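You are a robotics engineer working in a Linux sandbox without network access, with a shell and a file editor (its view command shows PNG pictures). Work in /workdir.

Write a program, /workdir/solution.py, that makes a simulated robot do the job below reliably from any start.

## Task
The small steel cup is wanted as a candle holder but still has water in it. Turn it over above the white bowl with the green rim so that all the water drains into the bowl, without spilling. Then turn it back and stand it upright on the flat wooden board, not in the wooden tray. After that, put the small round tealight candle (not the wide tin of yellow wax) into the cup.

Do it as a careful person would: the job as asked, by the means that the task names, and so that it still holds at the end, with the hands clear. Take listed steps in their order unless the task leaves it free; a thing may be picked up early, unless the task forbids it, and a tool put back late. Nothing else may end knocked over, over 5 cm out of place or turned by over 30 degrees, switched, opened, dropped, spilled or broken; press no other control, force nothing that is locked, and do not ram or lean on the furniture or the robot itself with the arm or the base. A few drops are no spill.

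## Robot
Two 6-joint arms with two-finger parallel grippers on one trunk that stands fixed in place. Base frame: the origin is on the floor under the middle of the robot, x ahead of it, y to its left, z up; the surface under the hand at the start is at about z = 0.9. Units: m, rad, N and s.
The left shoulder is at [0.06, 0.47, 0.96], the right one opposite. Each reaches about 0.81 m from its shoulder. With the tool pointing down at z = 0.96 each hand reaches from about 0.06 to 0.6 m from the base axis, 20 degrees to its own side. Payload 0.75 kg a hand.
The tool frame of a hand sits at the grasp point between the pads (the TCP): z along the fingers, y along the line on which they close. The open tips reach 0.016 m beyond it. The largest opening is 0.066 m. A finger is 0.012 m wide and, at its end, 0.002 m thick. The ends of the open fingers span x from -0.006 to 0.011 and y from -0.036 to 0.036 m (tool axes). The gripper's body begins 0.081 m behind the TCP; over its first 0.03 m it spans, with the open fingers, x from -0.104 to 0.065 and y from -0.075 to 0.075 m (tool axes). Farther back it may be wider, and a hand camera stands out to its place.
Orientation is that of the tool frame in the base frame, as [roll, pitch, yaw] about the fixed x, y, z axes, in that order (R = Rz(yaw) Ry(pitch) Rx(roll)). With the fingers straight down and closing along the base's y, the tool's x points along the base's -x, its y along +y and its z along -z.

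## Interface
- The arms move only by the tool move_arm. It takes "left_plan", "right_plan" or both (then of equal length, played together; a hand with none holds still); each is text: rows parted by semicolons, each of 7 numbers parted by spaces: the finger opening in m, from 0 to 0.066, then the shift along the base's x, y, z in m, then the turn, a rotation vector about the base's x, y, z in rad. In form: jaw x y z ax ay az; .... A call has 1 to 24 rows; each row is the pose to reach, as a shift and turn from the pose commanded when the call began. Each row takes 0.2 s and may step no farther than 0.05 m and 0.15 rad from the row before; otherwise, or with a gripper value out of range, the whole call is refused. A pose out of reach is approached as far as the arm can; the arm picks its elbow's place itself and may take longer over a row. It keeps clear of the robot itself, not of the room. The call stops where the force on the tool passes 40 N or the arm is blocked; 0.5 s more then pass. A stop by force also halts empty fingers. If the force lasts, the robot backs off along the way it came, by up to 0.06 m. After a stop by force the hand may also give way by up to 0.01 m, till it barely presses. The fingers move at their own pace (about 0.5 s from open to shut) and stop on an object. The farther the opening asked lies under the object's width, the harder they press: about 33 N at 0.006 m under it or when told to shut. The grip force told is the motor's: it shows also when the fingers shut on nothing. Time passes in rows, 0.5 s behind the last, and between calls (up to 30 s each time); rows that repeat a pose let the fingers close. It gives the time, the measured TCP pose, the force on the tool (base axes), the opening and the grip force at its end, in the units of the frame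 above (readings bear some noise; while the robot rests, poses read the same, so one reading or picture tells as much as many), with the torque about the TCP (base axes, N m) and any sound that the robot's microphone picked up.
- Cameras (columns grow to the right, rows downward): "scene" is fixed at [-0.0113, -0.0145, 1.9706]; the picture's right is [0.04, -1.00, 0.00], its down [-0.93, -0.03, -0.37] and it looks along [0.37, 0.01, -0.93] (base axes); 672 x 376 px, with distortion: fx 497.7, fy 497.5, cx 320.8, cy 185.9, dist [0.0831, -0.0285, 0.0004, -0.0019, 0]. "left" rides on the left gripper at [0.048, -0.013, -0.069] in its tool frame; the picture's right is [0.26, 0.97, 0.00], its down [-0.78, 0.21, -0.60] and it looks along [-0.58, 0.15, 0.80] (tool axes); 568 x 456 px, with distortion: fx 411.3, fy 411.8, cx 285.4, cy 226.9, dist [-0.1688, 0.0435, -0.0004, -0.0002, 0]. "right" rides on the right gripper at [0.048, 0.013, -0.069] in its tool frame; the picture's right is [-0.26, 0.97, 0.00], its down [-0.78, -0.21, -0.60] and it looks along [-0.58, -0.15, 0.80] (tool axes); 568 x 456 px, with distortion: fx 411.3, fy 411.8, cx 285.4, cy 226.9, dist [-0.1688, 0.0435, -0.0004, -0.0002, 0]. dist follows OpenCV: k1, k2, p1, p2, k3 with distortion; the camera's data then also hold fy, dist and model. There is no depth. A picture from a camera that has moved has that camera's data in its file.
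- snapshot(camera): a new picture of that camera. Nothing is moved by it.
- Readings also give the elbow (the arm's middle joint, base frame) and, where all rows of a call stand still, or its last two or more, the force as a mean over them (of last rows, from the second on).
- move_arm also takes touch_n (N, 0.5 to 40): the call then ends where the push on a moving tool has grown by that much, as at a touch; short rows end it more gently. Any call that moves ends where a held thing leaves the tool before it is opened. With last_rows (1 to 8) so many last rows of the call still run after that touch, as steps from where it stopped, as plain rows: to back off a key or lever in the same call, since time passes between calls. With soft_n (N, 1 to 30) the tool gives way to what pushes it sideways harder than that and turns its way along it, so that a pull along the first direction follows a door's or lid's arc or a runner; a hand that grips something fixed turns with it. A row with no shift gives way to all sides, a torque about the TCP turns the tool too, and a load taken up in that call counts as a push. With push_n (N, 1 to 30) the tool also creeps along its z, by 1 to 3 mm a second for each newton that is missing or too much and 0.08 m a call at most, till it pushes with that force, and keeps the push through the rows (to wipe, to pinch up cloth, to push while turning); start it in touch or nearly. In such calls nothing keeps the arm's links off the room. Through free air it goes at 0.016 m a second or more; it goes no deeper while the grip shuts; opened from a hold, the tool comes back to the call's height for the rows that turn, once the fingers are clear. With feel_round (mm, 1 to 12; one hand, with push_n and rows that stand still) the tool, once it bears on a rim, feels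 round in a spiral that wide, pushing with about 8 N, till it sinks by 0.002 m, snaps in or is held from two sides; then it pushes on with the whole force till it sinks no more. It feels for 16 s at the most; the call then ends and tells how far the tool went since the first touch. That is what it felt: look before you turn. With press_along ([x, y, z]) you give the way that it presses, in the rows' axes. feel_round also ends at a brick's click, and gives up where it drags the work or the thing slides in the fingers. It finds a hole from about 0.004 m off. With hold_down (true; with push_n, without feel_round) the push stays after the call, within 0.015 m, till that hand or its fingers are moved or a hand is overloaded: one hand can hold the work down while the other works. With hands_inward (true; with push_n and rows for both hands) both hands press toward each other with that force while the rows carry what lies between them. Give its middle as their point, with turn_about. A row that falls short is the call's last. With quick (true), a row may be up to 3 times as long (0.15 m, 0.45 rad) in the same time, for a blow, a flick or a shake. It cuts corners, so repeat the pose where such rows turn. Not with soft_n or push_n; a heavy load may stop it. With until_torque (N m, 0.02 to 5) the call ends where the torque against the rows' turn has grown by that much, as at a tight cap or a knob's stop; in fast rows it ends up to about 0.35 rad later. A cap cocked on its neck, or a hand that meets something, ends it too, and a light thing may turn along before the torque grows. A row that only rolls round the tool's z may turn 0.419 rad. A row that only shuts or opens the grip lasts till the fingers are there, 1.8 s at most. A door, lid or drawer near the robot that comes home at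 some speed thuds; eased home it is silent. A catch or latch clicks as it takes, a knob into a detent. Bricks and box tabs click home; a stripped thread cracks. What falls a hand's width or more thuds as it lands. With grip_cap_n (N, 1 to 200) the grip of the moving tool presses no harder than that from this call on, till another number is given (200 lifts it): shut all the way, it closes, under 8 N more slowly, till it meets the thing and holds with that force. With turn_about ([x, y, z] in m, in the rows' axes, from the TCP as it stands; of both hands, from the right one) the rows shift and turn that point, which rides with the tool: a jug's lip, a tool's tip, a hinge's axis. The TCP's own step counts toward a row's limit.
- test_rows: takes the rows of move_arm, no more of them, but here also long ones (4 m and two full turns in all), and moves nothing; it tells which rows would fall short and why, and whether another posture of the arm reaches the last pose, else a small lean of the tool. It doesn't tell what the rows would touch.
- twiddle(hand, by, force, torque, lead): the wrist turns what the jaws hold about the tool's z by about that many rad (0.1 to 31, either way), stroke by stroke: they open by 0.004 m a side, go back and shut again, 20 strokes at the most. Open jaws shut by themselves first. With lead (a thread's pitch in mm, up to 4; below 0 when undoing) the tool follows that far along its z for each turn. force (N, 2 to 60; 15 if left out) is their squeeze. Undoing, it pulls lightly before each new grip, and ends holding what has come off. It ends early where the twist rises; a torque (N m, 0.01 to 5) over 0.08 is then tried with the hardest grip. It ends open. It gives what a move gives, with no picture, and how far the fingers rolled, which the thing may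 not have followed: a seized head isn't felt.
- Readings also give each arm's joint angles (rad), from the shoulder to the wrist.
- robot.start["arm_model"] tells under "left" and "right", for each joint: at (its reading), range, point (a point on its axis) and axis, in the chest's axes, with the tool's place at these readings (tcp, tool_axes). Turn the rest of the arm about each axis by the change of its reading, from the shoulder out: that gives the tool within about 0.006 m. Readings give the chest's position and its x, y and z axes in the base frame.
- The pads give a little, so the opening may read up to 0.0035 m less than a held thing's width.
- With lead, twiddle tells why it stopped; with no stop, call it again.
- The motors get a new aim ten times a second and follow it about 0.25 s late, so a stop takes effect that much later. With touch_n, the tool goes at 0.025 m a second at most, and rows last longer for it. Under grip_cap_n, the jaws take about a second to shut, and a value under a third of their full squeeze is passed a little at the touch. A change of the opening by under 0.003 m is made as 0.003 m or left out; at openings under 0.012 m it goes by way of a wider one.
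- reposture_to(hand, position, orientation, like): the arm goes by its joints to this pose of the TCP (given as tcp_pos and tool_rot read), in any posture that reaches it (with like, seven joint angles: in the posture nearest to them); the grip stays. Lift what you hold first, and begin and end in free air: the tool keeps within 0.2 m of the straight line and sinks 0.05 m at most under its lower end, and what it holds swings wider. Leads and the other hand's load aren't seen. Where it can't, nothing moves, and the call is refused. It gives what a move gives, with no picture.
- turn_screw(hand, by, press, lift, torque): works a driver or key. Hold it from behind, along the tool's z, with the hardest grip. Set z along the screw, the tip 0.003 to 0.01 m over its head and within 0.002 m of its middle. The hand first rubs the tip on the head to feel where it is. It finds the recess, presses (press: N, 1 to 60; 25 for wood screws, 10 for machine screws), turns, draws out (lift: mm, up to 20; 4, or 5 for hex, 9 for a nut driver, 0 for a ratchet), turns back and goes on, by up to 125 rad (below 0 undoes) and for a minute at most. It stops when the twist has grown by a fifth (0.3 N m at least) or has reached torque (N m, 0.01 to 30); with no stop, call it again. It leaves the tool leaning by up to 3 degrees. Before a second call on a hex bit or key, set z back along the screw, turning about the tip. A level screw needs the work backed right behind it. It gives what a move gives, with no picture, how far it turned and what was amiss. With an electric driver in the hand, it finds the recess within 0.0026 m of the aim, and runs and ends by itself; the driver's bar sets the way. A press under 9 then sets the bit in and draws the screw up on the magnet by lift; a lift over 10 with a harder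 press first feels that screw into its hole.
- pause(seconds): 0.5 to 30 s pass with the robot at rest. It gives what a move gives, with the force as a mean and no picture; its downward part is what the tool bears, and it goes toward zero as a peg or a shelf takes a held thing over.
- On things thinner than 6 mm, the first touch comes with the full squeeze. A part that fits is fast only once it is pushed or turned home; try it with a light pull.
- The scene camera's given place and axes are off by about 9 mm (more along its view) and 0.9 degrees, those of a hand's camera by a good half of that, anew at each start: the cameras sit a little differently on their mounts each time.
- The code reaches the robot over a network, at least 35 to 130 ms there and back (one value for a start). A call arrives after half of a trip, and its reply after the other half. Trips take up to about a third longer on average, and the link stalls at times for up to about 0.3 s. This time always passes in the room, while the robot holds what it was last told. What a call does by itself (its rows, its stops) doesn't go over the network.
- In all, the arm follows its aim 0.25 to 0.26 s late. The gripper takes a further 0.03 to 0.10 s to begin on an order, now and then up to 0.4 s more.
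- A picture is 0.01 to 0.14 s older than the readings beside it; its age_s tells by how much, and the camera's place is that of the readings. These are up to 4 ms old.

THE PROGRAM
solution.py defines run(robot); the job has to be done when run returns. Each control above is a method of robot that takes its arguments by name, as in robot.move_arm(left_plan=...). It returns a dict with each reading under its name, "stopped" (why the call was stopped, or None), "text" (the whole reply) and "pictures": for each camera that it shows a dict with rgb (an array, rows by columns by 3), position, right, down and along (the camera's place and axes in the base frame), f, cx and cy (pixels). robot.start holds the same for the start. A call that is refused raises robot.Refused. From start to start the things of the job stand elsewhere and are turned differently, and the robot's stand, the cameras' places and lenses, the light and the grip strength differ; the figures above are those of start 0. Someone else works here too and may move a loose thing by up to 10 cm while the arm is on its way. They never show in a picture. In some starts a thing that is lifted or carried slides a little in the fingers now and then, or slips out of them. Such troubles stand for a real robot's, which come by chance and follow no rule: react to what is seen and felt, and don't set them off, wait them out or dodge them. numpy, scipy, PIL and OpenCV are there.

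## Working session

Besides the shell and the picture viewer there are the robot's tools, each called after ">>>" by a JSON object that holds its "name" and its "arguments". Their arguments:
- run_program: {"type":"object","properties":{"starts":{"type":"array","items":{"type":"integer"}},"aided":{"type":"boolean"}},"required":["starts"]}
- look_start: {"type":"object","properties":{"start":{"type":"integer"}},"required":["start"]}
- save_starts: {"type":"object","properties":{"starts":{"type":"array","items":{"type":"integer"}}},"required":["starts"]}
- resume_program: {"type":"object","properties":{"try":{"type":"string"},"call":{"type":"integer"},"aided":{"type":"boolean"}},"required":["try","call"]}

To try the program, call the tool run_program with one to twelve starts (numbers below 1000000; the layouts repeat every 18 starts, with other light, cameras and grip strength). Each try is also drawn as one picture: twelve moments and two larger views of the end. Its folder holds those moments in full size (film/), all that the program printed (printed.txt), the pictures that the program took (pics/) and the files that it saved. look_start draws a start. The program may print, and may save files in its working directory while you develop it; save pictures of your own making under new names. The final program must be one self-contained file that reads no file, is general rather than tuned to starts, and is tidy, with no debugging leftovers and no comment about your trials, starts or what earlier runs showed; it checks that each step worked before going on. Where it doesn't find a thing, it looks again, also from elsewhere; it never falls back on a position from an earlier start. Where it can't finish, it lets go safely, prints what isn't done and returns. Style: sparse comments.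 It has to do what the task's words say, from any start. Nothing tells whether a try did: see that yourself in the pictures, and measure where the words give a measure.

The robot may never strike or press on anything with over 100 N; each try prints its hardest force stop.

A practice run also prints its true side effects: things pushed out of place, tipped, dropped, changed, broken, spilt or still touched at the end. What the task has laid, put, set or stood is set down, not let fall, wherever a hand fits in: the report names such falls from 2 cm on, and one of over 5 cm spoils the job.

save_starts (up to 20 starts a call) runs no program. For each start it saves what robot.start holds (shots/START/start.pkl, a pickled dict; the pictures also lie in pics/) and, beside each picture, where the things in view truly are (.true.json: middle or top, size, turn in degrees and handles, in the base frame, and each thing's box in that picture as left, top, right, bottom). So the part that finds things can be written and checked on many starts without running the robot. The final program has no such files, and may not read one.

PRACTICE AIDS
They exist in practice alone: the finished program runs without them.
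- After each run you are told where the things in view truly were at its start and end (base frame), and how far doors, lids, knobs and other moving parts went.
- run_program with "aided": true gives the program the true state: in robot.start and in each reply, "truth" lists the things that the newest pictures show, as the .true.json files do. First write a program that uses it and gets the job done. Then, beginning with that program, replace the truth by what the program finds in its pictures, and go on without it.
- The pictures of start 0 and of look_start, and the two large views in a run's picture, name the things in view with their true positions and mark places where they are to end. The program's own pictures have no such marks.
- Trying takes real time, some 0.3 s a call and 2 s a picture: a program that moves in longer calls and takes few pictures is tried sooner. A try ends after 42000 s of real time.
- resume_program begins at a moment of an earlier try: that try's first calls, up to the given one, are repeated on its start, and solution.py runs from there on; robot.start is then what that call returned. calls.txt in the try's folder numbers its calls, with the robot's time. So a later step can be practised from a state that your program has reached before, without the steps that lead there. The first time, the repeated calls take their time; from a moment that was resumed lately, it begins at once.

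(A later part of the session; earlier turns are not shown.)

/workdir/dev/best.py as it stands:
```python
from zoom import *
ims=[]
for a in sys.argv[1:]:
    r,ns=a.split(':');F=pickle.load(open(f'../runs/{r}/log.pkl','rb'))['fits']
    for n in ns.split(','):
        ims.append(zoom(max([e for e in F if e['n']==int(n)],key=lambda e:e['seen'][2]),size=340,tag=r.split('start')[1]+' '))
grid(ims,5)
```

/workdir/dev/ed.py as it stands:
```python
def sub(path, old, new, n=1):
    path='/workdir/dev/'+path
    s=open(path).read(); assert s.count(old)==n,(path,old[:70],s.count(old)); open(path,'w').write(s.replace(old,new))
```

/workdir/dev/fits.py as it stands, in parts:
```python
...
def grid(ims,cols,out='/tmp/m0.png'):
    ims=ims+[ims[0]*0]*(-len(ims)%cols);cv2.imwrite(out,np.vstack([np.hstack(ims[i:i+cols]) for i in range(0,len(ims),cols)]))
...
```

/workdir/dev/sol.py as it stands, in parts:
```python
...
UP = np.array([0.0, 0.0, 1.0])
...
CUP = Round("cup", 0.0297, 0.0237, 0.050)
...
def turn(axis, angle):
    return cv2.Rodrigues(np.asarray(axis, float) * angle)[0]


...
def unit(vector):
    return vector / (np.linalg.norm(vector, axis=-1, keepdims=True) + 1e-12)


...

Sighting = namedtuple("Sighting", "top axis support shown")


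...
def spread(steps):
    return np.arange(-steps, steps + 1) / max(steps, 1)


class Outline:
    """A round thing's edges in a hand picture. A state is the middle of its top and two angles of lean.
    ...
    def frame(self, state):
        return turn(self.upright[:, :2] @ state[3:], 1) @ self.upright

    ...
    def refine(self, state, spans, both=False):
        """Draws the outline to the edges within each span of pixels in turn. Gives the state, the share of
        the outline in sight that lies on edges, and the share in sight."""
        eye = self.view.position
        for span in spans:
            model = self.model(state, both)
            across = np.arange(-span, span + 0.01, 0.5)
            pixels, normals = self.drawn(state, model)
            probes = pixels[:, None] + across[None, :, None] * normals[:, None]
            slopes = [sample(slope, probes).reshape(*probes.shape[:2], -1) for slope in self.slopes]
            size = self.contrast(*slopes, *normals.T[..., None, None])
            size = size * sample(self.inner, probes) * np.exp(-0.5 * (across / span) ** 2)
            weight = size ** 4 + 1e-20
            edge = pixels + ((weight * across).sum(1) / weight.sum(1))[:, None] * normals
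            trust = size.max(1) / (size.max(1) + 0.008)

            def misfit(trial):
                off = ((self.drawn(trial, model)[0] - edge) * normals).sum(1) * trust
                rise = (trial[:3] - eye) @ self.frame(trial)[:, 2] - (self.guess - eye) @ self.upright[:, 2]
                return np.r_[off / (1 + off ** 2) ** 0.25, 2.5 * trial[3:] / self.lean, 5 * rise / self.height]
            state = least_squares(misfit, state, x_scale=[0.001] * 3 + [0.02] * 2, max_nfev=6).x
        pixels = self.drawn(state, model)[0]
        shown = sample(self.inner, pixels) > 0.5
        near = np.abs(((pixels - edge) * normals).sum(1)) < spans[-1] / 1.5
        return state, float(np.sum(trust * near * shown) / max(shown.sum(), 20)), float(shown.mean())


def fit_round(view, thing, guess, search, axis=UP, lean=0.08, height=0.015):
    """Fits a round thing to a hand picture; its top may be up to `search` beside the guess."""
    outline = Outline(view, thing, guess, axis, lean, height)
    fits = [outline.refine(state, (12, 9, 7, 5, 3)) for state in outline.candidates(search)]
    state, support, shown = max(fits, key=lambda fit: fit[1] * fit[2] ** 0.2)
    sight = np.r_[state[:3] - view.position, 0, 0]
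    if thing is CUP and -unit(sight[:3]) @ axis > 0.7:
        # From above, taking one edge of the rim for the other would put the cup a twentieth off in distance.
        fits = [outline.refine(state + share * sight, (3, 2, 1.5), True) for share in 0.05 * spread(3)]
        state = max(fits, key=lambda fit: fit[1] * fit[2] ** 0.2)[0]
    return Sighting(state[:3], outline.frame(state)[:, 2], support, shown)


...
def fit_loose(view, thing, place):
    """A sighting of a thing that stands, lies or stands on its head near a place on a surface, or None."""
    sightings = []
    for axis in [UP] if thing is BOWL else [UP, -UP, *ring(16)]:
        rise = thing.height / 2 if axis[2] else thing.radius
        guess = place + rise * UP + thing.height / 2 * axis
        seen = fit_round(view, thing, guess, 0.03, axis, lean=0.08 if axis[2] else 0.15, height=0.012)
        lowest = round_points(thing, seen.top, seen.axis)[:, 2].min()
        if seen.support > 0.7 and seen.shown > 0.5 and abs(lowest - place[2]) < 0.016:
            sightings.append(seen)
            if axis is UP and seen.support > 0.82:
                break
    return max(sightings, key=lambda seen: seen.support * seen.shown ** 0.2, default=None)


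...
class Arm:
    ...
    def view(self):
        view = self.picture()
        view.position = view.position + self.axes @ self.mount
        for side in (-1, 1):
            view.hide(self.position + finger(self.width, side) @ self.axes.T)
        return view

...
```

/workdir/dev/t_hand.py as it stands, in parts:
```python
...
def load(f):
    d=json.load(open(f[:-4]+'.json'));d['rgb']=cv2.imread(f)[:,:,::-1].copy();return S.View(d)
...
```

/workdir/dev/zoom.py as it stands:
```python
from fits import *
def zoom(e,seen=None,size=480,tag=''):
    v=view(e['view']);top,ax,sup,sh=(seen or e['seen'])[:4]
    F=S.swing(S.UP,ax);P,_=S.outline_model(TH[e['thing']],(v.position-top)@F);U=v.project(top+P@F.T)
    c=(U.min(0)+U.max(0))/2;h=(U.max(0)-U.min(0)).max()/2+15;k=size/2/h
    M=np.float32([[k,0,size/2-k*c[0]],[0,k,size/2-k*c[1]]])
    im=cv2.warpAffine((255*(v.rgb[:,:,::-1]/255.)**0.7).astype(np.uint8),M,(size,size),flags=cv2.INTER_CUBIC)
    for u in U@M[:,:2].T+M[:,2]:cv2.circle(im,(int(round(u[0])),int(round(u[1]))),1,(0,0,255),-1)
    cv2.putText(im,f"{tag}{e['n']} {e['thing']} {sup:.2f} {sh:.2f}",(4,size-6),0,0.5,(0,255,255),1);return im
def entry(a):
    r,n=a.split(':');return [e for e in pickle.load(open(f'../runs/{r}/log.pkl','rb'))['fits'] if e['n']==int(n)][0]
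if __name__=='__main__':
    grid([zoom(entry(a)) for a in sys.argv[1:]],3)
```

```bash
cd /workdir/dev && sed -n 250,520p parts/i_job.py; python3 best.py 029_start16:46,73,129
```

```text
        near, before = approach(thing, top, axes, up, not held.stands)[1:3]
        arm.move((before + 0.004 * UP, axes), (near + 0.01 * UP, axes), speed=0.7 * GENTLE)
        seen = arm.look(thing, top, 0.02, unit(up))
        if seen is None:
            raise self.missed(thing)
        self.settle(thing, seen)

    def put_aside(self, arm):
        handy = arm.linkage.shoulder + 0.38 * unit(arm.position - arm.linkage.shoulder)
        self.set_down(arm, *(free_spot(arm, self.room, arm.held, handy).value or arm.source))

    def stand_up(self, thing):
        """Stands a fallen thing on a free spot, with as many changes of grip as that takes."""
        for _ in range(4):
            for arm in self.arms:
                if arm.held and thing in self.upset:
                    self.put_aside(arm)
            if thing not in self.upset:
                return
            way = cheapest(best_rescue(arm, self.room, thing, self.upset[thing]) for arm in self.arms)
            if way.value is None:
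                break
            self.other(way.value[0]).park(BRISK)
            self.pick(*way.value)
        raise Trouble(f"the {thing.name} has fallen and can't be stood up")

    def bring(self, thing, use, later=lambda arm, held: 0):
        """Gets the thing into a hand for which the planner `use` finds a way, if need be by way of the table."""
        room = self.room
        for arm in self.arms:
            if arm.held and arm.held.thing is not thing:
                self.put_aside(arm)
        holds = [planned_hold(thing, pitch) for pitch in PITCHES[thing]]
        uses = {(arm, held): use(arm, room, held).cost for arm in self.arms for held in holds}
        uses = {grasp: cost + later(*grasp) if cost < np.inf else cost for grasp, cost in uses.items()}
        least = min(uses.values())
        if least == np.inf:
            raise Trouble(f"the place for the {thing.name} is out of reach")

        def retake(top):
            best = np.inf
            for (arm, held), cost in sorted(uses.items(), key=lambda item: item[1]):
                if cost < best:
                    best = min(best, cost + best_heading(arm, room, held, top).cost)
            return best - least

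        def onward(arm, held, cost, start):
            """The cost of going on with this hold, with the spot for a change of grip if that is better."""
            if cost < least + REGRIP_COST:
                return Choice(cost, None)
            spot = free_spot(arm, room, held, start, retake)
            return cheapest([Choice(cost, None), Choice(least + REGRIP_COST + spot.cost, spot.value)])

        for _ in range(3):
            if self.holder(thing) is None:
                best, top = NO_CHOICE, room.tops[thing]
                ways = {grasp: best_heading(grasp[0], room, grasp[1], top) for grasp in uses}
                for (arm, held), way in sorted(ways.items(), key=lambda item: item[1].cost + uses[item[0]]):
                    if way.cost + min(uses[arm, held], least + REGRIP_COST) < best.cost:
                        cost = way.cost + onward(arm, held, uses[arm, held], top).cost
                        best = cheapest([best, Choice(cost, (arm, thing, held.stance, way.value))])
                if best.value is None:
                    raise Trouble(f"no hand can get the {thing.name} to its place")
                self.other(best.value[0]).park(BRISK)
                self.pick(*best.value)
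            arm = self.holder(thing)
            direct = use(arm, room, arm.held)
            spot = onward(arm, arm.held, direct.cost - 1, arm.position).value
            if spot is None and direct.value is not None:
                return arm, direct.value
            self.set_down(arm, *(spot or arm.source))
            self.stand_up(thing)
        raise Trouble(f"no way for the {thing.name} was found")

    def board_spot(self, arm, room, held):
        return board_spot(arm, room, held, self.nearest(room.board.top))

    def pour(self, arm, poses):
        """Turns the cup over through the poses, lets it drain and turns it back."""
        arc = np.cumsum([0] + [np.linalg.norm(rotvec(b[1] @ a[1].T)) for a, b in zip(poses, poses[1:])])
        path = CubicSpline(arc, [arm.linkage.joints(*pose) for pose in poses])

        def sweep(end):
            steps = np.linspace(0, arc[-1], 100)
            start = steps[np.linalg.norm(path(steps) - arm.joints, axis=1).argmin()]
            arm.follow(path(np.linspace(start, end, int(abs(end - start) / 0.125) + 2)[1:]))

        arm.move(poses[0], speed=GENTLE)
        self.full = False
        try:
            sweep(arc[np.searchsorted(POUR_TILTS, 2.05)])
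            sweep(arc[-1])
            arm.read(self.robot.pause(seconds=1.5))
            arm.check_hold()
            if arm.empty() or (arm.axes @ arm.held.axis)[2] > np.cos(2.2):
                raise Trouble("the cup did not turn over")
            self.todo.remove(self.empty_cup)
        finally:
            sweep(0)
        self.robot.pause(seconds=1)

    def let_in(self, arm, rim, heading):
        """Lowers the tealight as far into the cup as the fingers can open there, and lets it go."""
        held = arm.held
        position, axes = held.pose(rim, heading)
        inside = position + (rim - position - axes @ GRIPS[TEALIGHT][0]) * UP - 0.001 * UP
        arm.move((inside + 0.009 * UP, axes), speed=SLOW, within=0.002)
        arm.move((inside, axes), speed=SLOW)
        if arm.position[2] > inside[2] + 0.006:
            raise Trouble("the tealight does not go in")
        self.room.tops[TEALIGHT] = rim - 0.028 * UP
        for rise in (0.004, 0.007, 0.007):
            arm.grip(arm.width + 0.005, GRIP_FORCE[TEALIGHT])
            # Closing again shows whether it has gone, and keeps the fingers from catching the cup.
            arm.grip(TEALIGHT.radius, GRIP_FORCE[TEALIGHT])
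            if arm.width < 1.6 * TEALIGHT.radius:
                return arm.move((inside + 0.03 * UP, axes), speed=SLOW)
            arm.held = held
            arm.move((inside + rise * UP, axes), speed=SLOW, within=0.002)
        raise Trouble("the fingers can't open in the cup")

    # The steps

    def prepare(self):
        """find the things"""
        for arm in self.arms:
            arm.park(BRISK)
            arm.calibrate()
        self.survey(Board, BOWL, CUP, TEALIGHT)
        self.first_view = self.scene()
        self.room.chart(self.first_view)

    def empty_cup(self):
        """empty the cup into the bowl"""
        room = self.room
        self.survey(BOWL, CUP)
        arm, way = self.bring(CUP, best_pour, lambda arm, held: min(self.board_spot(arm, room, held).cost, REGRIP_COST))
        arm.travel(*bowl_lookout(arm, room, pour_poses(arm, room, arm.held, *way)[0][1]), speed=GENTLE)
        for search in (WIDE, 0.02, 0.02, 0.02):
            arm.check_hold()
            seen = arm.look(BOWL, room.tops[BOWL], search)
            if seen is None:
                raise Trouble("the bowl is not where it was")
            bowl = arm.levelled(seen.top, seen.axis)
            settled = search < WIDE and apart(bowl, room.tops[BOWL]) < 0.012
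            self.register(BOWL, bowl)
            poses = pour_poses(arm, room, arm.held, *way)
            if poses is None or not arm.held.secure():
                raise Trouble("the cup can't be turned over as it is held")
            if settled and np.linalg.norm(rotvec(poses[0][1] @ arm.axes.T)) < 0.1:
                return self.pour(arm, poses)
            position, axes = poses[0]
            arm.move((position + 0.01 * UP - 0.035 * ahead_of(axes), axes), speed=GENTLE, within=0.006)
        raise Trouble("the bowl can't be made out")

    def stand_cup(self):
        """stand the cup on the board"""
        if self.holder(CUP):
            self.holder(CUP).check_hold()
        if self.cup_stands():
            return
        arm, spot = self.bring(CUP, self.board_spot)
        self.set_down(arm, *spot)
        arm.park(BRISK)
        if not self.cup_stands():
            raise Trouble("the cup is not well on the board")

    def insert_tealight(self):
        """put the tealight into the cup"""
        room = self.room
        if not self.cup_stands():
            self.todo.insert(0, self.stand_cup)
            raise Trouble("the cup has left its place on the board")
        if not self.holder(TEALIGHT) and apart(room.tops[TEALIGHT], room.tops[CUP]) < 0.06:
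            if self.tealight_inside(self.nearest(room.tops[CUP])):
                return
        self.survey(TEALIGHT)
        arm, heading = self.bring(TEALIGHT, best_insertion)
        rim, up, axes = room.tops[CUP], UP, turn(UP, heading) @ arm.held.stance
        arm.travel(rim - axes @ [0.02, 0.065 * arm.window, 0.085], axes)
        for search, height in ((WIDE, 0.04), (0.02, 0.028), (0.012, 0.028), (0.012, 0.028), (0.012, 0.028)):
            arm.check_hold()
            seen = arm.look(CUP, rim, search, up)
            if seen is None:
                raise Trouble("the cup is not where it was")
            up = unit(up + seen.axis)
            rim = room.tops[CUP] = arm.levelled(seen.top, up)
            if search < 0.02 and apart(rim, arm.position + arm.axes @ arm.held.top) < 0.004:
                break
            arm.move(arm.held.pose(rim + height * UP, heading), speed=GENTLE, within=0.002)
        else:
            raise Trouble("the tealight does not come over the cup")
        self.let_in(arm, rim, heading)
        if not self.tealight_inside(arm):
            raise Trouble("the tealight does not show in the cup")

    def confirm(self):
        """check the result"""
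        for arm in self.arms:
            arm.park(BRISK)
        if not self.cup_stands():
            self.todo.insert(0, self.stand_cup)
            raise Trouble("the cup has left its place on the board")

    # When something goes wrong

    def lose(self, arm):
        """Notes that the hand's load has fallen."""
        thing, place = arm.held.thing, arm.position + arm.axes @ arm.held.top
        arm.held = self.upset[thing] = None
        self.room.tops[thing] = self.room.floor(place) + thing.height * UP
        if thing is CUP and apart(place, self.room.tops[BOWL]) < 0.1 and self.empty_cup not in self.todo:
            self.todo.insert(0, self.empty_cup)  # it may have taken in water again

    def recover(self):
        """Takes stock of the hands and withdraws those that hold nothing."""
        reply = self.robot.pause(seconds=0.8)
        for arm in self.arms:
            arm.read(reply)
            if arm.held and arm.empty():
                self.lose(arm)
            if arm.held is None:
                arm.park(BRISK)
                arm.grip(OPEN)

    def give_up(self):
        for arm in self.arms:
            if arm.held:
                attempt(self.robot, lambda: self.put_aside(arm))
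        attempt(self.robot, self.recover)
        print("Not done:", "; ".join(step.__doc__ for step in self.todo))


def attempt(robot, action):
    """Tells whether the action went through."""
    try:
        action()
        return True
    except (Trouble, robot.Refused) as trouble:
        print(trouble)
        return False


def run(robot):
    job = Job(robot)
    setbacks = 0
    while job.todo:
        step = job.todo[0]
        if attempt(robot, step):
            job.todo = [later for later in job.todo if later != step]
            continue
        setbacks += 1
        if setbacks > PATIENCE:
            return job.give_up()
        attempt(robot, job.recover)
    print("Not done: pouring without a spill, as the full cup fell over." if job.spilt else "The job is done.")
```

View /tmp/m0.png

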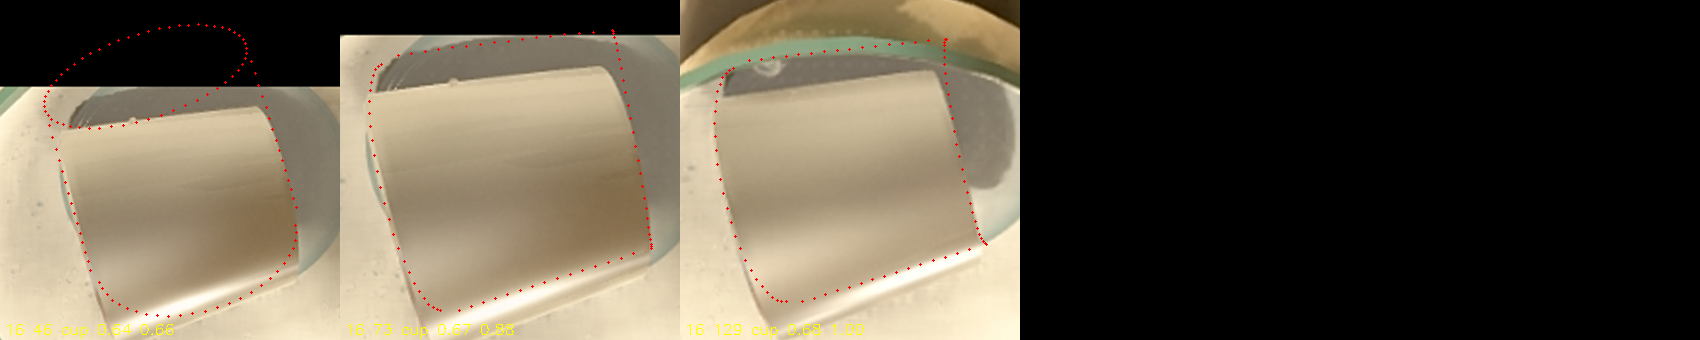

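```bash
cd /workdir/dev && cat zoom.py devlog.py inject.py mkinj.py show.sh build.sh; ls ../runs/029_start16 ../runs/029_start16/pics | head -40
```

```text
from fits import *
def zoom(e,seen=None,size=480,tag=''):
    v=view(e['view']);top,ax,sup,sh=(seen or e['seen'])[:4]
    F=S.swing(S.UP,ax);P,_=S.outline_model(TH[e['thing']],(v.position-top)@F);U=v.project(top+P@F.T)
    c=(U.min(0)+U.max(0))/2;h=(U.max(0)-U.min(0)).max()/2+15;k=size/2/h
    M=np.float32([[k,0,size/2-k*c[0]],[0,k,size/2-k*c[1]]])
    im=cv2.warpAffine((255*(v.rgb[:,:,::-1]/255.)**0.7).astype(np.uint8),M,(size,size),flags=cv2.INTER_CUBIC)
    for u in U@M[:,:2].T+M[:,2]:cv2.circle(im,(int(round(u[0])),int(round(u[1]))),1,(0,0,255),-1)
    cv2.putText(im,f"{tag}{e['n']} {e['thing']} {sup:.2f} {sh:.2f}",(4,size-6),0,0.5,(0,255,255),1);return im
def entry(a):
    r,n=a.split(':');return [e for e in pickle.load(open(f'../runs/{r}/log.pkl','rb'))['fits'] if e['n']==int(n)][0]
if __name__=='__main__':
    grid([zoom(entry(a)) for a in sys.argv[1:]],3)


# ======== development logging
import pickle as _pk, time as _tm
_L = {"n": 0, "fits": [], "f": open("log.txt", "w"), "clock": 0, "truth": None, "scenes": []}
np.set_printoptions(precision=1, suppress=True, linewidth=200)
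def _log(*a):
    print(f"[{_L['n']} {_L['clock']:.0f}s]", *a, file=_L["f"], flush=True)
class _Proxy:
    def __init__(s, r): s.r = r; s.start = r.start; s.Refused = r.Refused
    def __getattr__(s, k):
        def call(**kw):
            o = getattr(s.r, k)(**kw); _L["n"] += 1; _L["clock"] = o.get("clock", _L["clock"])
            if o.get("truth"): _L["truth"] = o["truth"]
            if o.get("stopped"): _log("STOPPED", o["stopped"])
            if "heard" in o.get("text", "") and k != "snapshot": _log("HEARD", o["text"][o["text"].index("heard"):].split("\n")[0][:60])
            if k == "snapshot" and kw["camera"] == "scene": _L["scenes"].append((_L["n"], o["pictures"]["scene"], o.get("truth")))
            return o
        return call
def _truth(name):
    for t in _L["truth"] or []:
        if name in t["name"] and "centre" in t: return f"true {t['centre']} tilt {t.get('tilt')}"
    return ""
_fit = fit_round
def fit_round(view, thing, guess, search, axis=UP, **kw):
    s = _fit(view, thing, guess, search, axis, **kw)
    _log("fit", thing.name, (s.top * 1000).round(), "off", (s.top - guess) * 1000, "axis", np.degrees(s.axis[:2]), f"sup {s.support:.2f} shown {s.shown:.2f}", _truth(thing.name))
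    _L["fits"].append(dict(n=_L["n"], view=dict(vars(view)), thing=thing.name, guess=guess, search=search, axis=axis, kw=kw, seen=tuple(s)))
    return s
def _wrap(cls, name, show):
    old = getattr(cls, name)
    def new(self, *a, **k):
        try:
            r = old(self, *a, **k)
        except Trouble as t:
            _log(name, "TROUBLE", t); raise
        m = show(self, r, *a, **k)
        if m: _log(name, m)
        return r
    setattr(cls, name, new)
def _mv(s, r, *p, **k):
    e = (s.position - p[-1][0]) * 1000
    return f"{s.side[0]} to {(p[-1][0] * 1000).round()} err {e} rot {np.degrees(np.linalg.norm(rotvec(s.axes @ p[-1][1].T))):.1f} w {s.width * 1000:.1f}" + (f" within {k['within']}" if k.get("within") else "")
_wrap(Arm, "move", _mv)
_wrap(Arm, "lower", lambda s, r, *a: f"{r} z {s.position[2] * 1000:.1f} bottom {(s.position + s.axes @ s.held.top)[2] * 1000 - s.held.thing.height * 1000:.1f}")
_wrap(Arm, "grip", lambda s, r, *a: f"{a} w {s.width * 1000:.1f} at {s.position * 1000}")
_wrap(Arm, "calibrate", lambda s, r: f"{r} {s.mount * 1000}")
_wrap(Arm, "check_hold", lambda arm, r: f"top {arm.held.top * 1000} pitch {np.degrees(arm.held.pitch):.0f} w {arm.width * 1000:.1f} secure {arm.held.secure()}")
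_wrap(Job, "notice", lambda s, r, v, t, *a: f"{a} {getattr(t, 'name', 'board')} {r} {((s.room.board.top if t is Board else s.room.tops[t]) * 1000).round() if r else ''} {_truth(getattr(t, 'name', 'board'))}")
_wrap(Job, "register", lambda s, r, *a: f"{s.shift * 1000}")
_wrap(Job, "inspect", lambda s, r, v, t: v.fixed and f"{getattr(t, 'name', 'board')} {r}")
_wrap(Job, "settle", lambda s, r, t, seen: f"SETTLE {t.name} {(seen.top * 1000).round()} az {np.degrees(np.arctan2(seen.axis[1], seen.axis[0])):.0f} tilt {np.degrees(np.arccos(seen.axis[2])):.0f} sup {seen.support:.2f} upset {t in s.upset} {_truth(t.name)}")
_wrap(Job, "lose", lambda s, r, *a: "LOST")
_pick = Job.pick
def _p(s, arm, thing, stance, heading):
    _log("PICK", arm.side, thing.name, f"pitch {np.degrees(np.arcsin(-stance[2, 2])):.0f} slew {np.degrees(heading - arm.linkage.heading(s.room.tops[thing])):.0f}")
    return _pick(s, arm, thing, stance, heading)
Job.pick = _p
_grip = Arm.grip
def _g(s, opening, force=200):
    if s.held and s.held.thing is TEALIGHT and _L["truth"]:
        s.picture(); _log("RELEASE cup", _truth("cup"), "tea", _truth("tealight"), "hold", s.held.top * 1000)
    return _grip(s, opening, force)
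Arm.grip = _g
_like = likeness
def likeness(*a):
    r = _like(*a); _log("likeness", round(float(r), 2)); return r
_att = attempt
def attempt(robot, action):
    _log("STEP", getattr(action, "__name__", "")); r = _att(robot, action)
    if not r: _log("FAILED")
    return r
_run = run
def run(robot):
    try:
        _run(_Proxy(robot))
    finally:
        _log("END")
        _pk.dump(dict(fits=_L["fits"], scenes=_L["scenes"]), open("log.pkl", "wb"))


# ======== development: let go of the load once, to practise the recovery
_send = Arm.send
_I = {"done": False, "peak": 0}
def _kind():
    b = [t["centre"] for t in _L["first"] if t["name"] == "soup bowl"][0]
    return min(INJECT, key=lambda k: apart(k[0], b))[1]
def _s(s, aims, **o):
    if s.held and not _I["done"] and not o:
        what, value = _kind()
        for k, aim in enumerate(aims):
            pos, axes = s.linkage.links(aim)[2:]
            tilt = np.degrees(np.arccos((axes @ s.held.axis)[2]))
            if s.held.thing is CUP: _I["peak"] = max(_I["peak"], tilt)
            away = apart(pos, s.source[0])
            if (what == "pour" and s.held.thing is CUP and tilt > value or what == "back" and s.held.thing is CUP and _I["peak"] > 150 and tilt < value
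                    or what == "carry" and s.held.thing is CUP and _I["peak"] > 150 and tilt < 20 and apart(pos, _L["job"].room.tops[BOWL]) > value
                    or what == "tea" and s.held.thing is TEALIGHT and away > value):
                _I["done"] = True
                _send(s, aims[:k + 1])
                _log("INJECT", what, value, pos, tilt)
                s.read(s.robot.move_arm(**{s.side + "_plan": "; ".join(["0.066 0 0 0 0 0 0"] * 3 + ["0 0 0 0 0 0 0"] * 4)}))
                raise Trouble("injected drop")
    return _send(s, aims, **o)
Arm.send = _s
_init = Job.__init__
def _i(s, robot):
    _init(s, robot); _L["job"] = s; _L["first"] = robot.start["truth"]
Job.__init__ = _i
import sys,json,glob
spec=[]
for a in sys.argv[1:]:
    n,k,v=a.split(':')
    T=json.load(open(glob.glob(f'/workdir/shots/{n}/pics/*scene*.true.json')[0]))
    T=T if isinstance(T,list) else [x for x in T.values() if isinstance(x,list)][0]
    spec.append(([t['centre'] for t in T if t['name']=='soup bowl'][0],(k,float(v))))
open('/workdir/solution.py','a').write(open('/workdir/dev/inject.py').read()+f'INJECT = {spec}\n');print(spec)
#!/bin/bash
# show.sh run from to : condensed log
awk -v a=$2 -v b=$3 '{n=substr($1,2)+0; if(n>=a&&n<=b) print}' /workdir/runs/$1/log.txt | grep -v "notice\|likeness\|STEP\|grip (0.066" | awk '/ fit /{k=$1; s=0; for(i=1;i<=NF;i++) if($i=="sup") s=$(i+1); if(k!=pk){if(best)print best; best=$0; bs=s; pk=k} else if(s>bs){best=$0;bs=s}; next} {if(best)print best; best=""; pk=""; print}' | tr -s ' ' | cut -c1-170
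#!/bin/sh
# build.sh        -> dev/sol.py ; build.sh dev -> solution.py with logging ; build.sh final -> clean solution.py
cd /workdir/dev; cat parts/*.py > sol.py
[ "$1" = dev ] && cat sol.py devlog.py > ../solution.py
[ "$1" = final ] && cp sol.py ../solution.py
python3 -c "import sol"
../runs/029_start16:
calls.txt
film
film.png
log.pkl
log.txt
pics
printed.txt
solution.py

../runs/029_start16/pics:
000_left.json
000_left.png
000_right.json
000_right.png
000_scene.json
000_scene.png
001_left.json
001_left.png
003_right.json
003_right.png
004_scene.json
004_scene.png
005_scene.json
005_scene.png
006_scene.json
006_scene.png
007_scene.json
007_scene.png
010_left.json
010_left.png
013_left.json
013_left.png
016_left.json
016_left.png
022_left.json
022_left.png
024_left.json
024_left.png
025_left.json
```

```bash
cd /workdir/dev && cat fits.py; ./show.sh 029_start16 36 135 | head -70
```

```text
import sys,pickle,cv2,numpy as np,sol as S
def view(d):
    v=S.View.__new__(S.View);v.__dict__.update(d);return v
TH={t.name:t for t in(S.CUP,S.BOWL,S.TEALIGHT)}
def draw(e,seen=None,sc=0.6,tag=''):
    v=view(e['view']);im=v.rgb[:,:,::-1].copy();top,ax,sup,sh=(seen or e['seen'])[:4]
    cs,_=cv2.findContours(v.free,cv2.RETR_LIST,cv2.CHAIN_APPROX_SIMPLE);cv2.drawContours(im,cs,-1,(255,0,255),1)
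    F=S.swing(S.UP,ax);P,_=S.outline_model(TH[e['thing']],(v.position-top)@F)
    for u in v.project(top+P@F.T):cv2.circle(im,(int(round(u[0])),int(round(u[1]))),2,(0,255,0),-1)
    im=cv2.resize(im,(int(568*sc),int(456*sc)),interpolation=cv2.INTER_AREA);cv2.putText(im,f"{tag}{e['n']} {e['thing']} {sup:.2f} {sh:.2f}",(4,im.shape[0]-6),0,0.5,(0,255,255),1);return im
def grid(ims,cols,out='/tmp/m0.png'):
    ims=ims+[ims[0]*0]*(-len(ims)%cols);cv2.imwrite(out,np.vstack([np.hstack(ims[i:i+cols]) for i in range(0,len(ims),cols)]))
if __name__=='__main__':
    F=pickle.load(open(sys.argv[1]+'/log.pkl','rb'))['fits'];a,b=(int(x) for x in sys.argv[2:4]) if len(sys.argv)>2 else (0,999)
    grid([draw(e) for e in F if a<=e['n']<=b],5)
[36 66s] move l to [ 300. 470. 1160.] err [-0.2 2. 3.7] rot 1.1 w 0.0
[41 74s] move l to [ 505. 145. 1030.] err [-1.9 0.1 -7.4] rot 1.1 w 66.0
[42 74s] fit bowl [537. 116. 954.] off [-4.6 -2. -0.7] axis [1.7 1.3] sup 0.93 shown 0.74 true [0.539, 0.113, 0.928] tilt 0
[43 76s] move l to [ 455. 180. 1022.] err [ 1.2 -0.6 3.4] rot 1.0 w 66.0
[44 76s] fit bowl [533. 118. 955.] off [-4.4 1.6 0.6] axis [ 0.3 -0.2] sup 0.92 shown 0.85 true [0.539, 0.113, 0.928] tilt 0
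[44 76s] settle SETTLE bowl [533. 118. 955.] az -30 tilt 0 sup 0.92 upset False true [0.539, 0.113, 0.928] tilt 0
[44 76s] inspect bowl True
[45 78s] move l to [ 496. 130. 1030.] err [1.1 1.9 0.4] rot 0.3 w 66.0
[46 78s] fit cup [540. 111. 933.] off [-17. 9.1 3. ] axis [56.4 -9.9] sup 0.64 shown 0.66 true [0.534, 0.109, 0.933] tilt 76
[46 78s] inspect cup False
[47 92s] move l to [ 246. 235. 1160.] err [-1.7 1.1 1.8] rot 0.6 w 66.0
[49 94s] move l to [ 330. 340. 1160.] err [0.3 1.6 3.9] rot 0.7 w 66.0
[51 97s] move l to [ 140. 181. 1160.] err [ 2.3 -1.9 1.3] rot 0.5 w 66.0
[53 101s] move l to [ 360. 470. 1160.] err [ 0.7 -0.7 -1.6] rot 0.5 w 66.0
[55 103s] move l to [ 300. 470. 1160.] err [-0.1 -0.9 1.2] rot 0.5 w 66.0
[56 106s] move r to [ 246. -235. 1160.] err [2.8 1.5 5.3] rot 2.2 w 66.0
[58 108s] move r to [ 330. -340. 1160.] err [-3.5 -0.3 1.5] rot 1.2 w 66.0
[60 111s] move r to [ 140. -181. 1160.] err [-3.8 0.2 2.5] rot 1.1 w 66.0
[62 115s] move r to [ 360. -470. 1160.] err [ 0. 0.6 -1.4] rot 0.6 w 66.0
[64 117s] move r to [ 300. -470. 1160.] err [ 2.9 -1.4 0.6] rot 0.4 w 66.0
[64 117s] FAILED
[68 123s] move l to [ 505. 145. 1030.] err [-2. -4. -3.3] rot 0.3 w 66.0
[69 123s] fit bowl [537. 116. 954.] off [-4.9 -1.9 -1. ] axis [1.4 1.4] sup 0.94 shown 0.71 true [0.539, 0.113, 0.928] tilt 0
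[70 125s] move l to [ 455. 176. 1026.] err [-2.7 2.1 -6.3] rot 1.3 w 66.0
[71 125s] fit bowl [537. 117. 953.] off [ 0. 0.8 -1.2] axis [0.6 1. ] sup 0.91 shown 1.00 true [0.539, 0.113, 0.928] tilt 0
[71 125s] settle SETTLE bowl [537. 117. 953.] az 57 tilt 1 sup 0.91 upset False true [0.539, 0.113, 0.928] tilt 0
[71 125s] inspect bowl True
[72 127s] move l to [ 496. 130. 1030.] err [0.4 2.1 0. ] rot 0.4 w 66.0
[73 127s] fit cup [523. 91. 929.] off [ 0.9 11.9 -0.6] axis [ -9.1 -56.4] sup 0.67 shown 0.88 true [0.534, 0.109, 0.933] tilt 76
[73 127s] inspect cup False
[74 141s] move l to [ 246. 235. 1160.] err [-1.9 0.6 4.1] rot 0.3 w 66.0
[76 143s] move l to [ 330. 340. 1160.] err [1.5 0.6 5.9] rot 0.9 w 66.0
[78 146s] move l to [ 140. 181. 1160.] err [ 2.2 -0.5 -2. ] rot 0.5 w 66.0
[80 150s] move l to [ 360. 470. 1160.] err [ 0.9 -1.1 1.4] rot 0.4 w 66.0
[82 152s] move l to [ 300. 470. 1160.] err [-0.1 1.1 1.4] rot 0.3 w 66.0
[83 155s] move r to [ 246. -235. 1160.] err [-0.3 1.9 -0.3] rot 0.2 w 66.0
[84 155s] fit cup [780. 689. 772.] off [ 212.2 322.5 -177.6] axis [8.4 5.1] sup 0.47 shown 1.00 true [0.534, 0.109, 0.933] tilt 76
[85 157s] move r to [ 330. -340. 1160.] err [-0.3 1.1 -2. ] rot 0.9 w 66.0
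[87 160s] move r to [ 140. -181. 1160.] err [ 0.3 -2.5 1.8] rot 0.6 w 66.0
[89 164s] move r to [ 360. -470. 1160.] err [ 3.3 -1.2 -0.5] rot 0.2 w 66.0
[91 166s] move r to [ 300. -470. 1160.] err [-1.4 -0.6 1. ] rot 0.7 w 66.0
[91 166s] FAILED
[95 173s] move l to [ 505. 145. 1030.] err [-3.3 -0.4 -6. ] rot 0.7 w 66.0
[96 173s] fit bowl [537. 116. 954.] off [-4.6 -1.7 -0.7] axis [1.7 1.3] sup 0.95 shown 0.76 true [0.539, 0.113, 0.928] tilt 0
[97 174s] move l to [ 454. 180. 1024.] err [-4.5 2.7 -6.8] rot 1.4 w 66.0
[98 174s] fit bowl [537. 117. 953.] off [-0.7 1.2 -1.5] axis [0.5 0.9] sup 0.94 shown 1.00 true [0.539, 0.113, 0.928] tilt 0
[98 174s] settle SETTLE bowl [537. 117. 953.] az 60 tilt 1 sup 0.94 upset False true [0.539, 0.113, 0.928] tilt 0
[98 174s] inspect bowl True
[99 177s] move l to [ 496. 130. 1030.] err [3. 0.6 0.9] rot 0.9 w 66.0
[100 177s] fit cup [539. 112. 930.] off [-18.3 9.5 0.4] axis [56.6 -7.8] sup 0.67 shown 0.60 true [0.534, 0.109, 0.933] tilt 76
[100 177s] inspect cup False
[101 190s] move l to [ 246. 235. 1160.] err [-2.1 -1.5 3.6] rot 0.2 w 66.0
[103 192s] move l to [ 330. 340. 1160.] err [ 0.8 -1.3 5.7] rot 0.9 w 66.0
[105 195s] move l to [ 140. 181. 1160.] err [ 3.5 -0.9 0.2] rot 0.8 w 66.0
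[107 199s] move l to [ 360. 470. 1160.] err [-0.4 -0.9 0.1] rot 0.9 w 66.0
[109 201s] move l to [ 300. 470. 1160.] err [-1.6 0.3 0.7] rot 0.0 w 66.0
[110 204s] move r to [ 246. -235. 1160.] err [-3.7 -0.4 -0.9] rot 0.2 w 66.0
[112 206s] move r to [ 330. -340. 1160.] err [ 0.9 2.5 -0.1] rot 0.8 w 66.0
[114 209s] move r to [ 140. -181. 1160.] err [-1.3 -1.2 2.5] rot 0.5 w 66.0
[116 213s] move r to [ 360. -470. 1160.] err [ 1.6 -3.2 -2.1] rot 0.4 w 66.0
[118 214s] move r to [ 300. -470. 1160.] err [-0.1 -4. -0.4] rot 0.8 w 66.0
[118 214s] FAILED
[122 221s] move l to [ 505. 145. 1030.] err [-3.9 -0.6 -8.2] rot 0.7 w 66.0
[123 221s] fit bowl [537. 116. 954.] off [-4.6 -1.7 -0.6] axis [1.7 1.3] sup 0.95 shown 0.77 true [0.539, 0.113, 0.928] tilt 0
[124 223s] move l to [ 453. 179. 1022.] err [-5. 3.5 -7.1] rot 1.8 w 66.0
[125 223s] fit bowl [537. 117. 953.] off [-0.4 1. -1.6] axis [0.8 0.9] sup 0.93 shown 1.00 true [0.539, 0.113, 0.928] tilt 0
[125 223s] settle SETTLE bowl [537. 117. 953.] az 51 tilt 1 sup 0.93 upset False true [0.539, 0.113, 0.928] tilt 0
[125 223s] inspect bowl True
[126 225s] move l to [ 496. 130. 1030.] err [ 5.7 -1.4 3.4] rot 1.1 w 66.0
[127 225s] fit cup [524. 90. 928.] off [ 1.9 11.5 -1.6] axis [ -8.8 -56.4] sup 0.73 shown 0.66 true [0.534, 0.109, 0.933] tilt 76
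```

```bash
cd /workdir/dev && cat > t_tmp.py <<'E'
from zoom import *
from sol import *
F=pickle.load(open('../runs/029_start16/log.pkl','rb'))['fits']
ims=[]
for n in (42,44,46,73,127,129):
    e=[e for e in F if e['n']==n][0]; v=view(e['view'])
    res=[]
    for az in (-100,80):
      for el in (0,14,-14):
        ax=np.array([np.cos(np.radians(az))*np.cos(np.radians(el)),np.sin(np.radians(az))*np.cos(np.radians(el)),np.sin(np.radians(el))])
        g=np.array([0.532,0.113,0.933])+0.025*ax
        o=Outline(v,CUP,g,ax,0.15,0.012)
        for dx in (-0.012,-0.008,-0.004,0,0.004):
            st,sup,sh=o.refine(np.r_[g+[dx,0,0],0,0],(7,5,3))
            res.append((sup,sh,st[:3],o.frame(st)[:,2]))
    res.sort(key=lambda r:-r[0])
    print(n)
    for r in res[:5]:print('  ',round(r[0],2),round(r[1],2),((r[2]-0.025*r[3])*1000).round(),r[3].round(2))
    r=res[0];e=dict(e,thing='cup');ims.append(zoom(e,(r[2],r[3],r[0],r[1]),size=400))
grid(ims,3)
E
python3 t_tmp.py
```

```text
42
   0.81 1.0 [532. 111. 933.] [-0.23 -0.95  0.23]
   0.8 1.0 [532. 112. 933.] [-0.22 -0.95  0.24]
   0.65 1.0 [532. 111. 931.] [-0.21 -0.95  0.23]
   0.64 1.0 [523. 113. 933.] [-0.2  -0.95  0.24]
   0.63 1.0 [524. 113. 932.] [-0.21 -0.95  0.23]
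44
   0.67 1.0 [532. 113. 932.] [-0.2  -0.95  0.23]
   0.66 1.0 [532. 113. 932.] [-0.19 -0.95  0.24]
   0.64 1.0 [526. 115. 930.] [-0.21 -0.96  0.2 ]
   0.63 1.0 [530. 114. 931.] [-0.19 -0.96  0.22]
   0.63 1.0 [527. 116. 938.] [ 0.2   0.95 -0.22]
46
   0.82 1.0 [532. 112. 932.] [-0.22 -0.95  0.24]
   0.8 1.0 [532. 112. 932.] [-0.22 -0.95  0.23]
   0.8 1.0 [532. 111. 932.] [-0.22 -0.95  0.23]
   0.7 0.8 [524. 113. 932.] [-0.2  -0.95  0.24]
   0.69 0.83 [524. 113. 932.] [-0.2  -0.95  0.23]
73
   0.82 1.0 [532. 112. 932.] [-0.22 -0.95  0.23]
   0.81 1.0 [532. 112. 932.] [-0.22 -0.95  0.23]
   0.76 1.0 [532. 111. 931.] [-0.22 -0.95  0.23]
   0.73 0.85 [524. 113. 932.] [-0.2  -0.95  0.23]
   0.68 0.88 [524. 113. 932.] [-0.21 -0.95  0.23]
127
   0.77 0.8 [532. 112. 931.] [-0.22 -0.95  0.23]
   0.76 0.65 [523. 113. 933.] [-0.21 -0.95  0.22]
   0.76 0.72 [529. 112. 931.] [-0.22 -0.95  0.22]
   0.74 0.66 [524. 113. 932.] [-0.22 -0.95  0.22]
   0.72 0.76 [529. 111. 930.] [ 0.23  0.95 -0.23]
129
   0.77 1.0 [532. 112. 929.] [-0.21 -0.95  0.22]
   0.76 1.0 [532. 112. 930.] [-0.21 -0.95  0.22]
   0.75 1.0 [531. 113. 932.] [-0.21 -0.95  0.22]
   0.69 1.0 [524. 114. 930.] [-0.2  -0.95  0.22]
   0.67 1.0 [528. 114. 936.] [ 0.22  0.95 -0.21]
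```

View /tmp/m0.png

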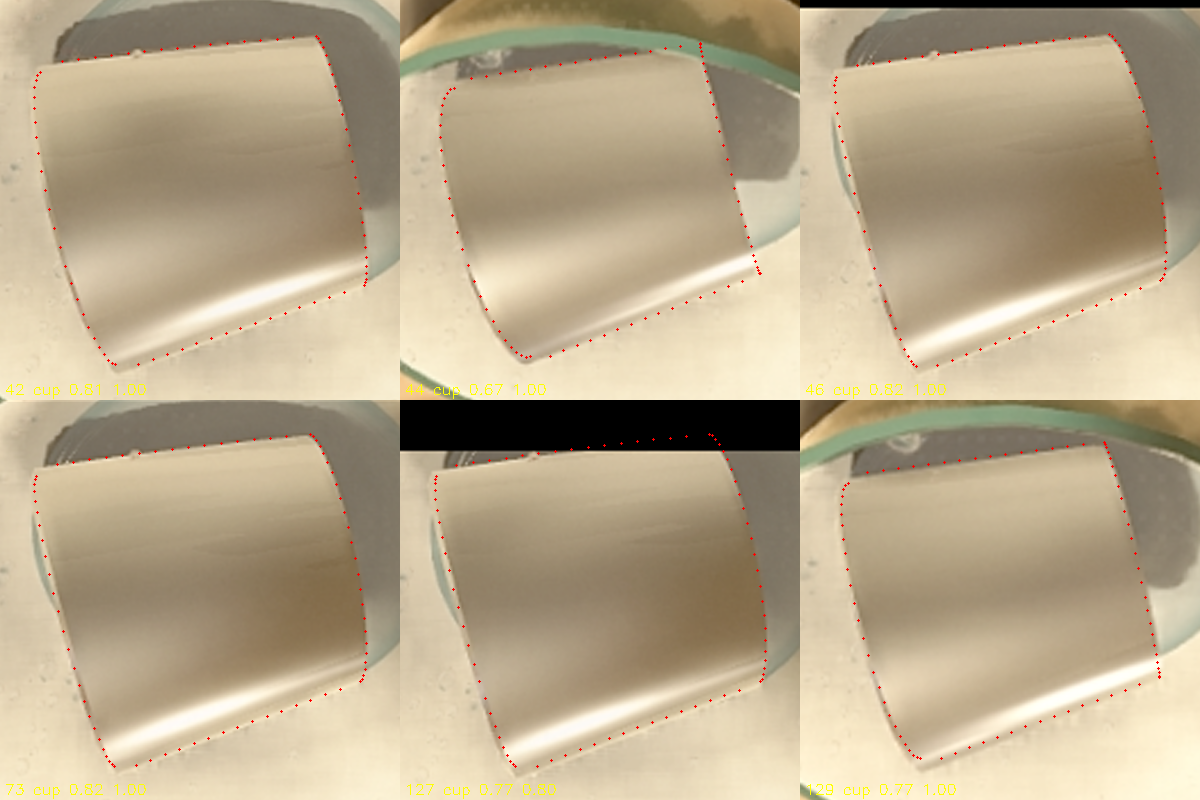

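```bash
cd /workdir/dev && cat > /tmp/e.py <<'E'
from ed import sub
sub('parts/d_fit.py','''    state, support, shown = max(fits, key=lambda fit: fit[1] * fit[2] ** 0.2)
    sight = np.r_[state[:3] - view.position, 0, 0]
    if thing is CUP and -unit(sight[:3]) @ axis > 0.7:
        # From above, taking one edge of the rim for the other would put the cup a twentieth off in distance.
        fits = [outline.refine(state + share * sight, (3, 2, 1.5), True) for share in 0.05 * spread(3)]
        state = max(fits, key=lambda fit: fit[1] * fit[2] ** 0.2)[0]
    return Sighting(state[:3], outline.frame(state)[:, 2], support, shown)
''','''    best = max(fits, key=merit)
    sight = best.state[:3] - view.position
    if thing is CUP and abs(unit(sight) @ axis) < 0.5 and 0.55 < best.support < 0.8:
        # From the side, a gleam along the wall or the edge of a shadow can draw the outline off.
        aside = np.r_[outline.upright[:, 0], 0, 0]
        best = max([best] + [outline.refine(best.state + by * aside, (7, 5, 3)) for by in 0.008 * spread(2)], key=merit)
    state = best.state
    if thing is CUP and -unit(sight) @ axis > 0.7:
        # From above, taking one edge of the rim for the other would put the cup a twentieth off in distance.
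        fits = [outline.refine(state + share * np.r_[sight, 0, 0], (3, 2, 1.5), True) for share in 0.05 * spread(3)]
        state = max(fits, key=merit).state
    return Sighting(state[:3], outline.frame(state)[:, 2], best.support, best.shown)
''')
sub('parts/d_fit.py','''Sighting = namedtuple("Sighting", "top axis support shown")
''','''# `shown` is the share of an outline that is in sight, `support` the share of that which lies on edges.
Fit = namedtuple("Fit", "state support shown")
Sighting = namedtuple("Sighting", "top axis support shown")


def merit(fit):
    return fit.support * fit.shown ** 0.2
''')
sub('parts/d_fit.py','''        """Draws the outline to the edges within each span of pixels in turn. Gives the state, the share of
        the outline in sight that lies on edges, and the share in sight."""''','''        """Draws the outline to the edges within each span of pixels in turn."""''')
sub('parts/d_fit.py','''        return state, float(np.sum(trust * near * shown) / max(shown.sum(), 20)), float(shown.mean())''','''        return Fit(state, float(np.sum(trust * near * shown) / max(shown.sum(), 20)), float(shown.mean()))''')
sub('parts/d_fit.py','''key=lambda seen: seen.support * seen.shown ** 0.2, default=None)''','''key=merit, default=None)''')
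E
cat ed.py; PYTHONPATH=. python3 /tmp/e.py; ./build.sh; cat > t_tmp.py <<'E'
from zoom import *
from sol import *
import time
F=pickle.load(open('../runs/029_start16/log.pkl','rb'))['fits']
for n in (46,73,100,127):
    e=[e for e in F if e['n']==n][0]; v=view(e['view']);t=time.time()
    s=fit_loose(v,CUP,e['guess']-0.05*UP)
    print(n,s and ((s.top-0.025*s.axis).round(3),s.axis.round(2),round(s.support,2),s.shown),time.time()-t)
E
python3 t_tmp.py
```

```text
def sub(path, old, new, n=1):
    path='/workdir/dev/'+path
    s=open(path).read(); assert s.count(old)==n,(path,old[:70],s.count(old)); open(path,'w').write(s.replace(old,new))
46 None 10.134385108947754
73 None 10.293020248413086
100 (array([0.529, 0.115, 0.925]), array([-0.14, -0.99,  0.08]), 0.74, 0.7317073170731707) 10.552744388580322
127 (array([0.528, 0.115, 0.926]), array([-0.15, -0.98,  0.08]), 0.73, 0.6585365853658537) 10.815678119659424
```

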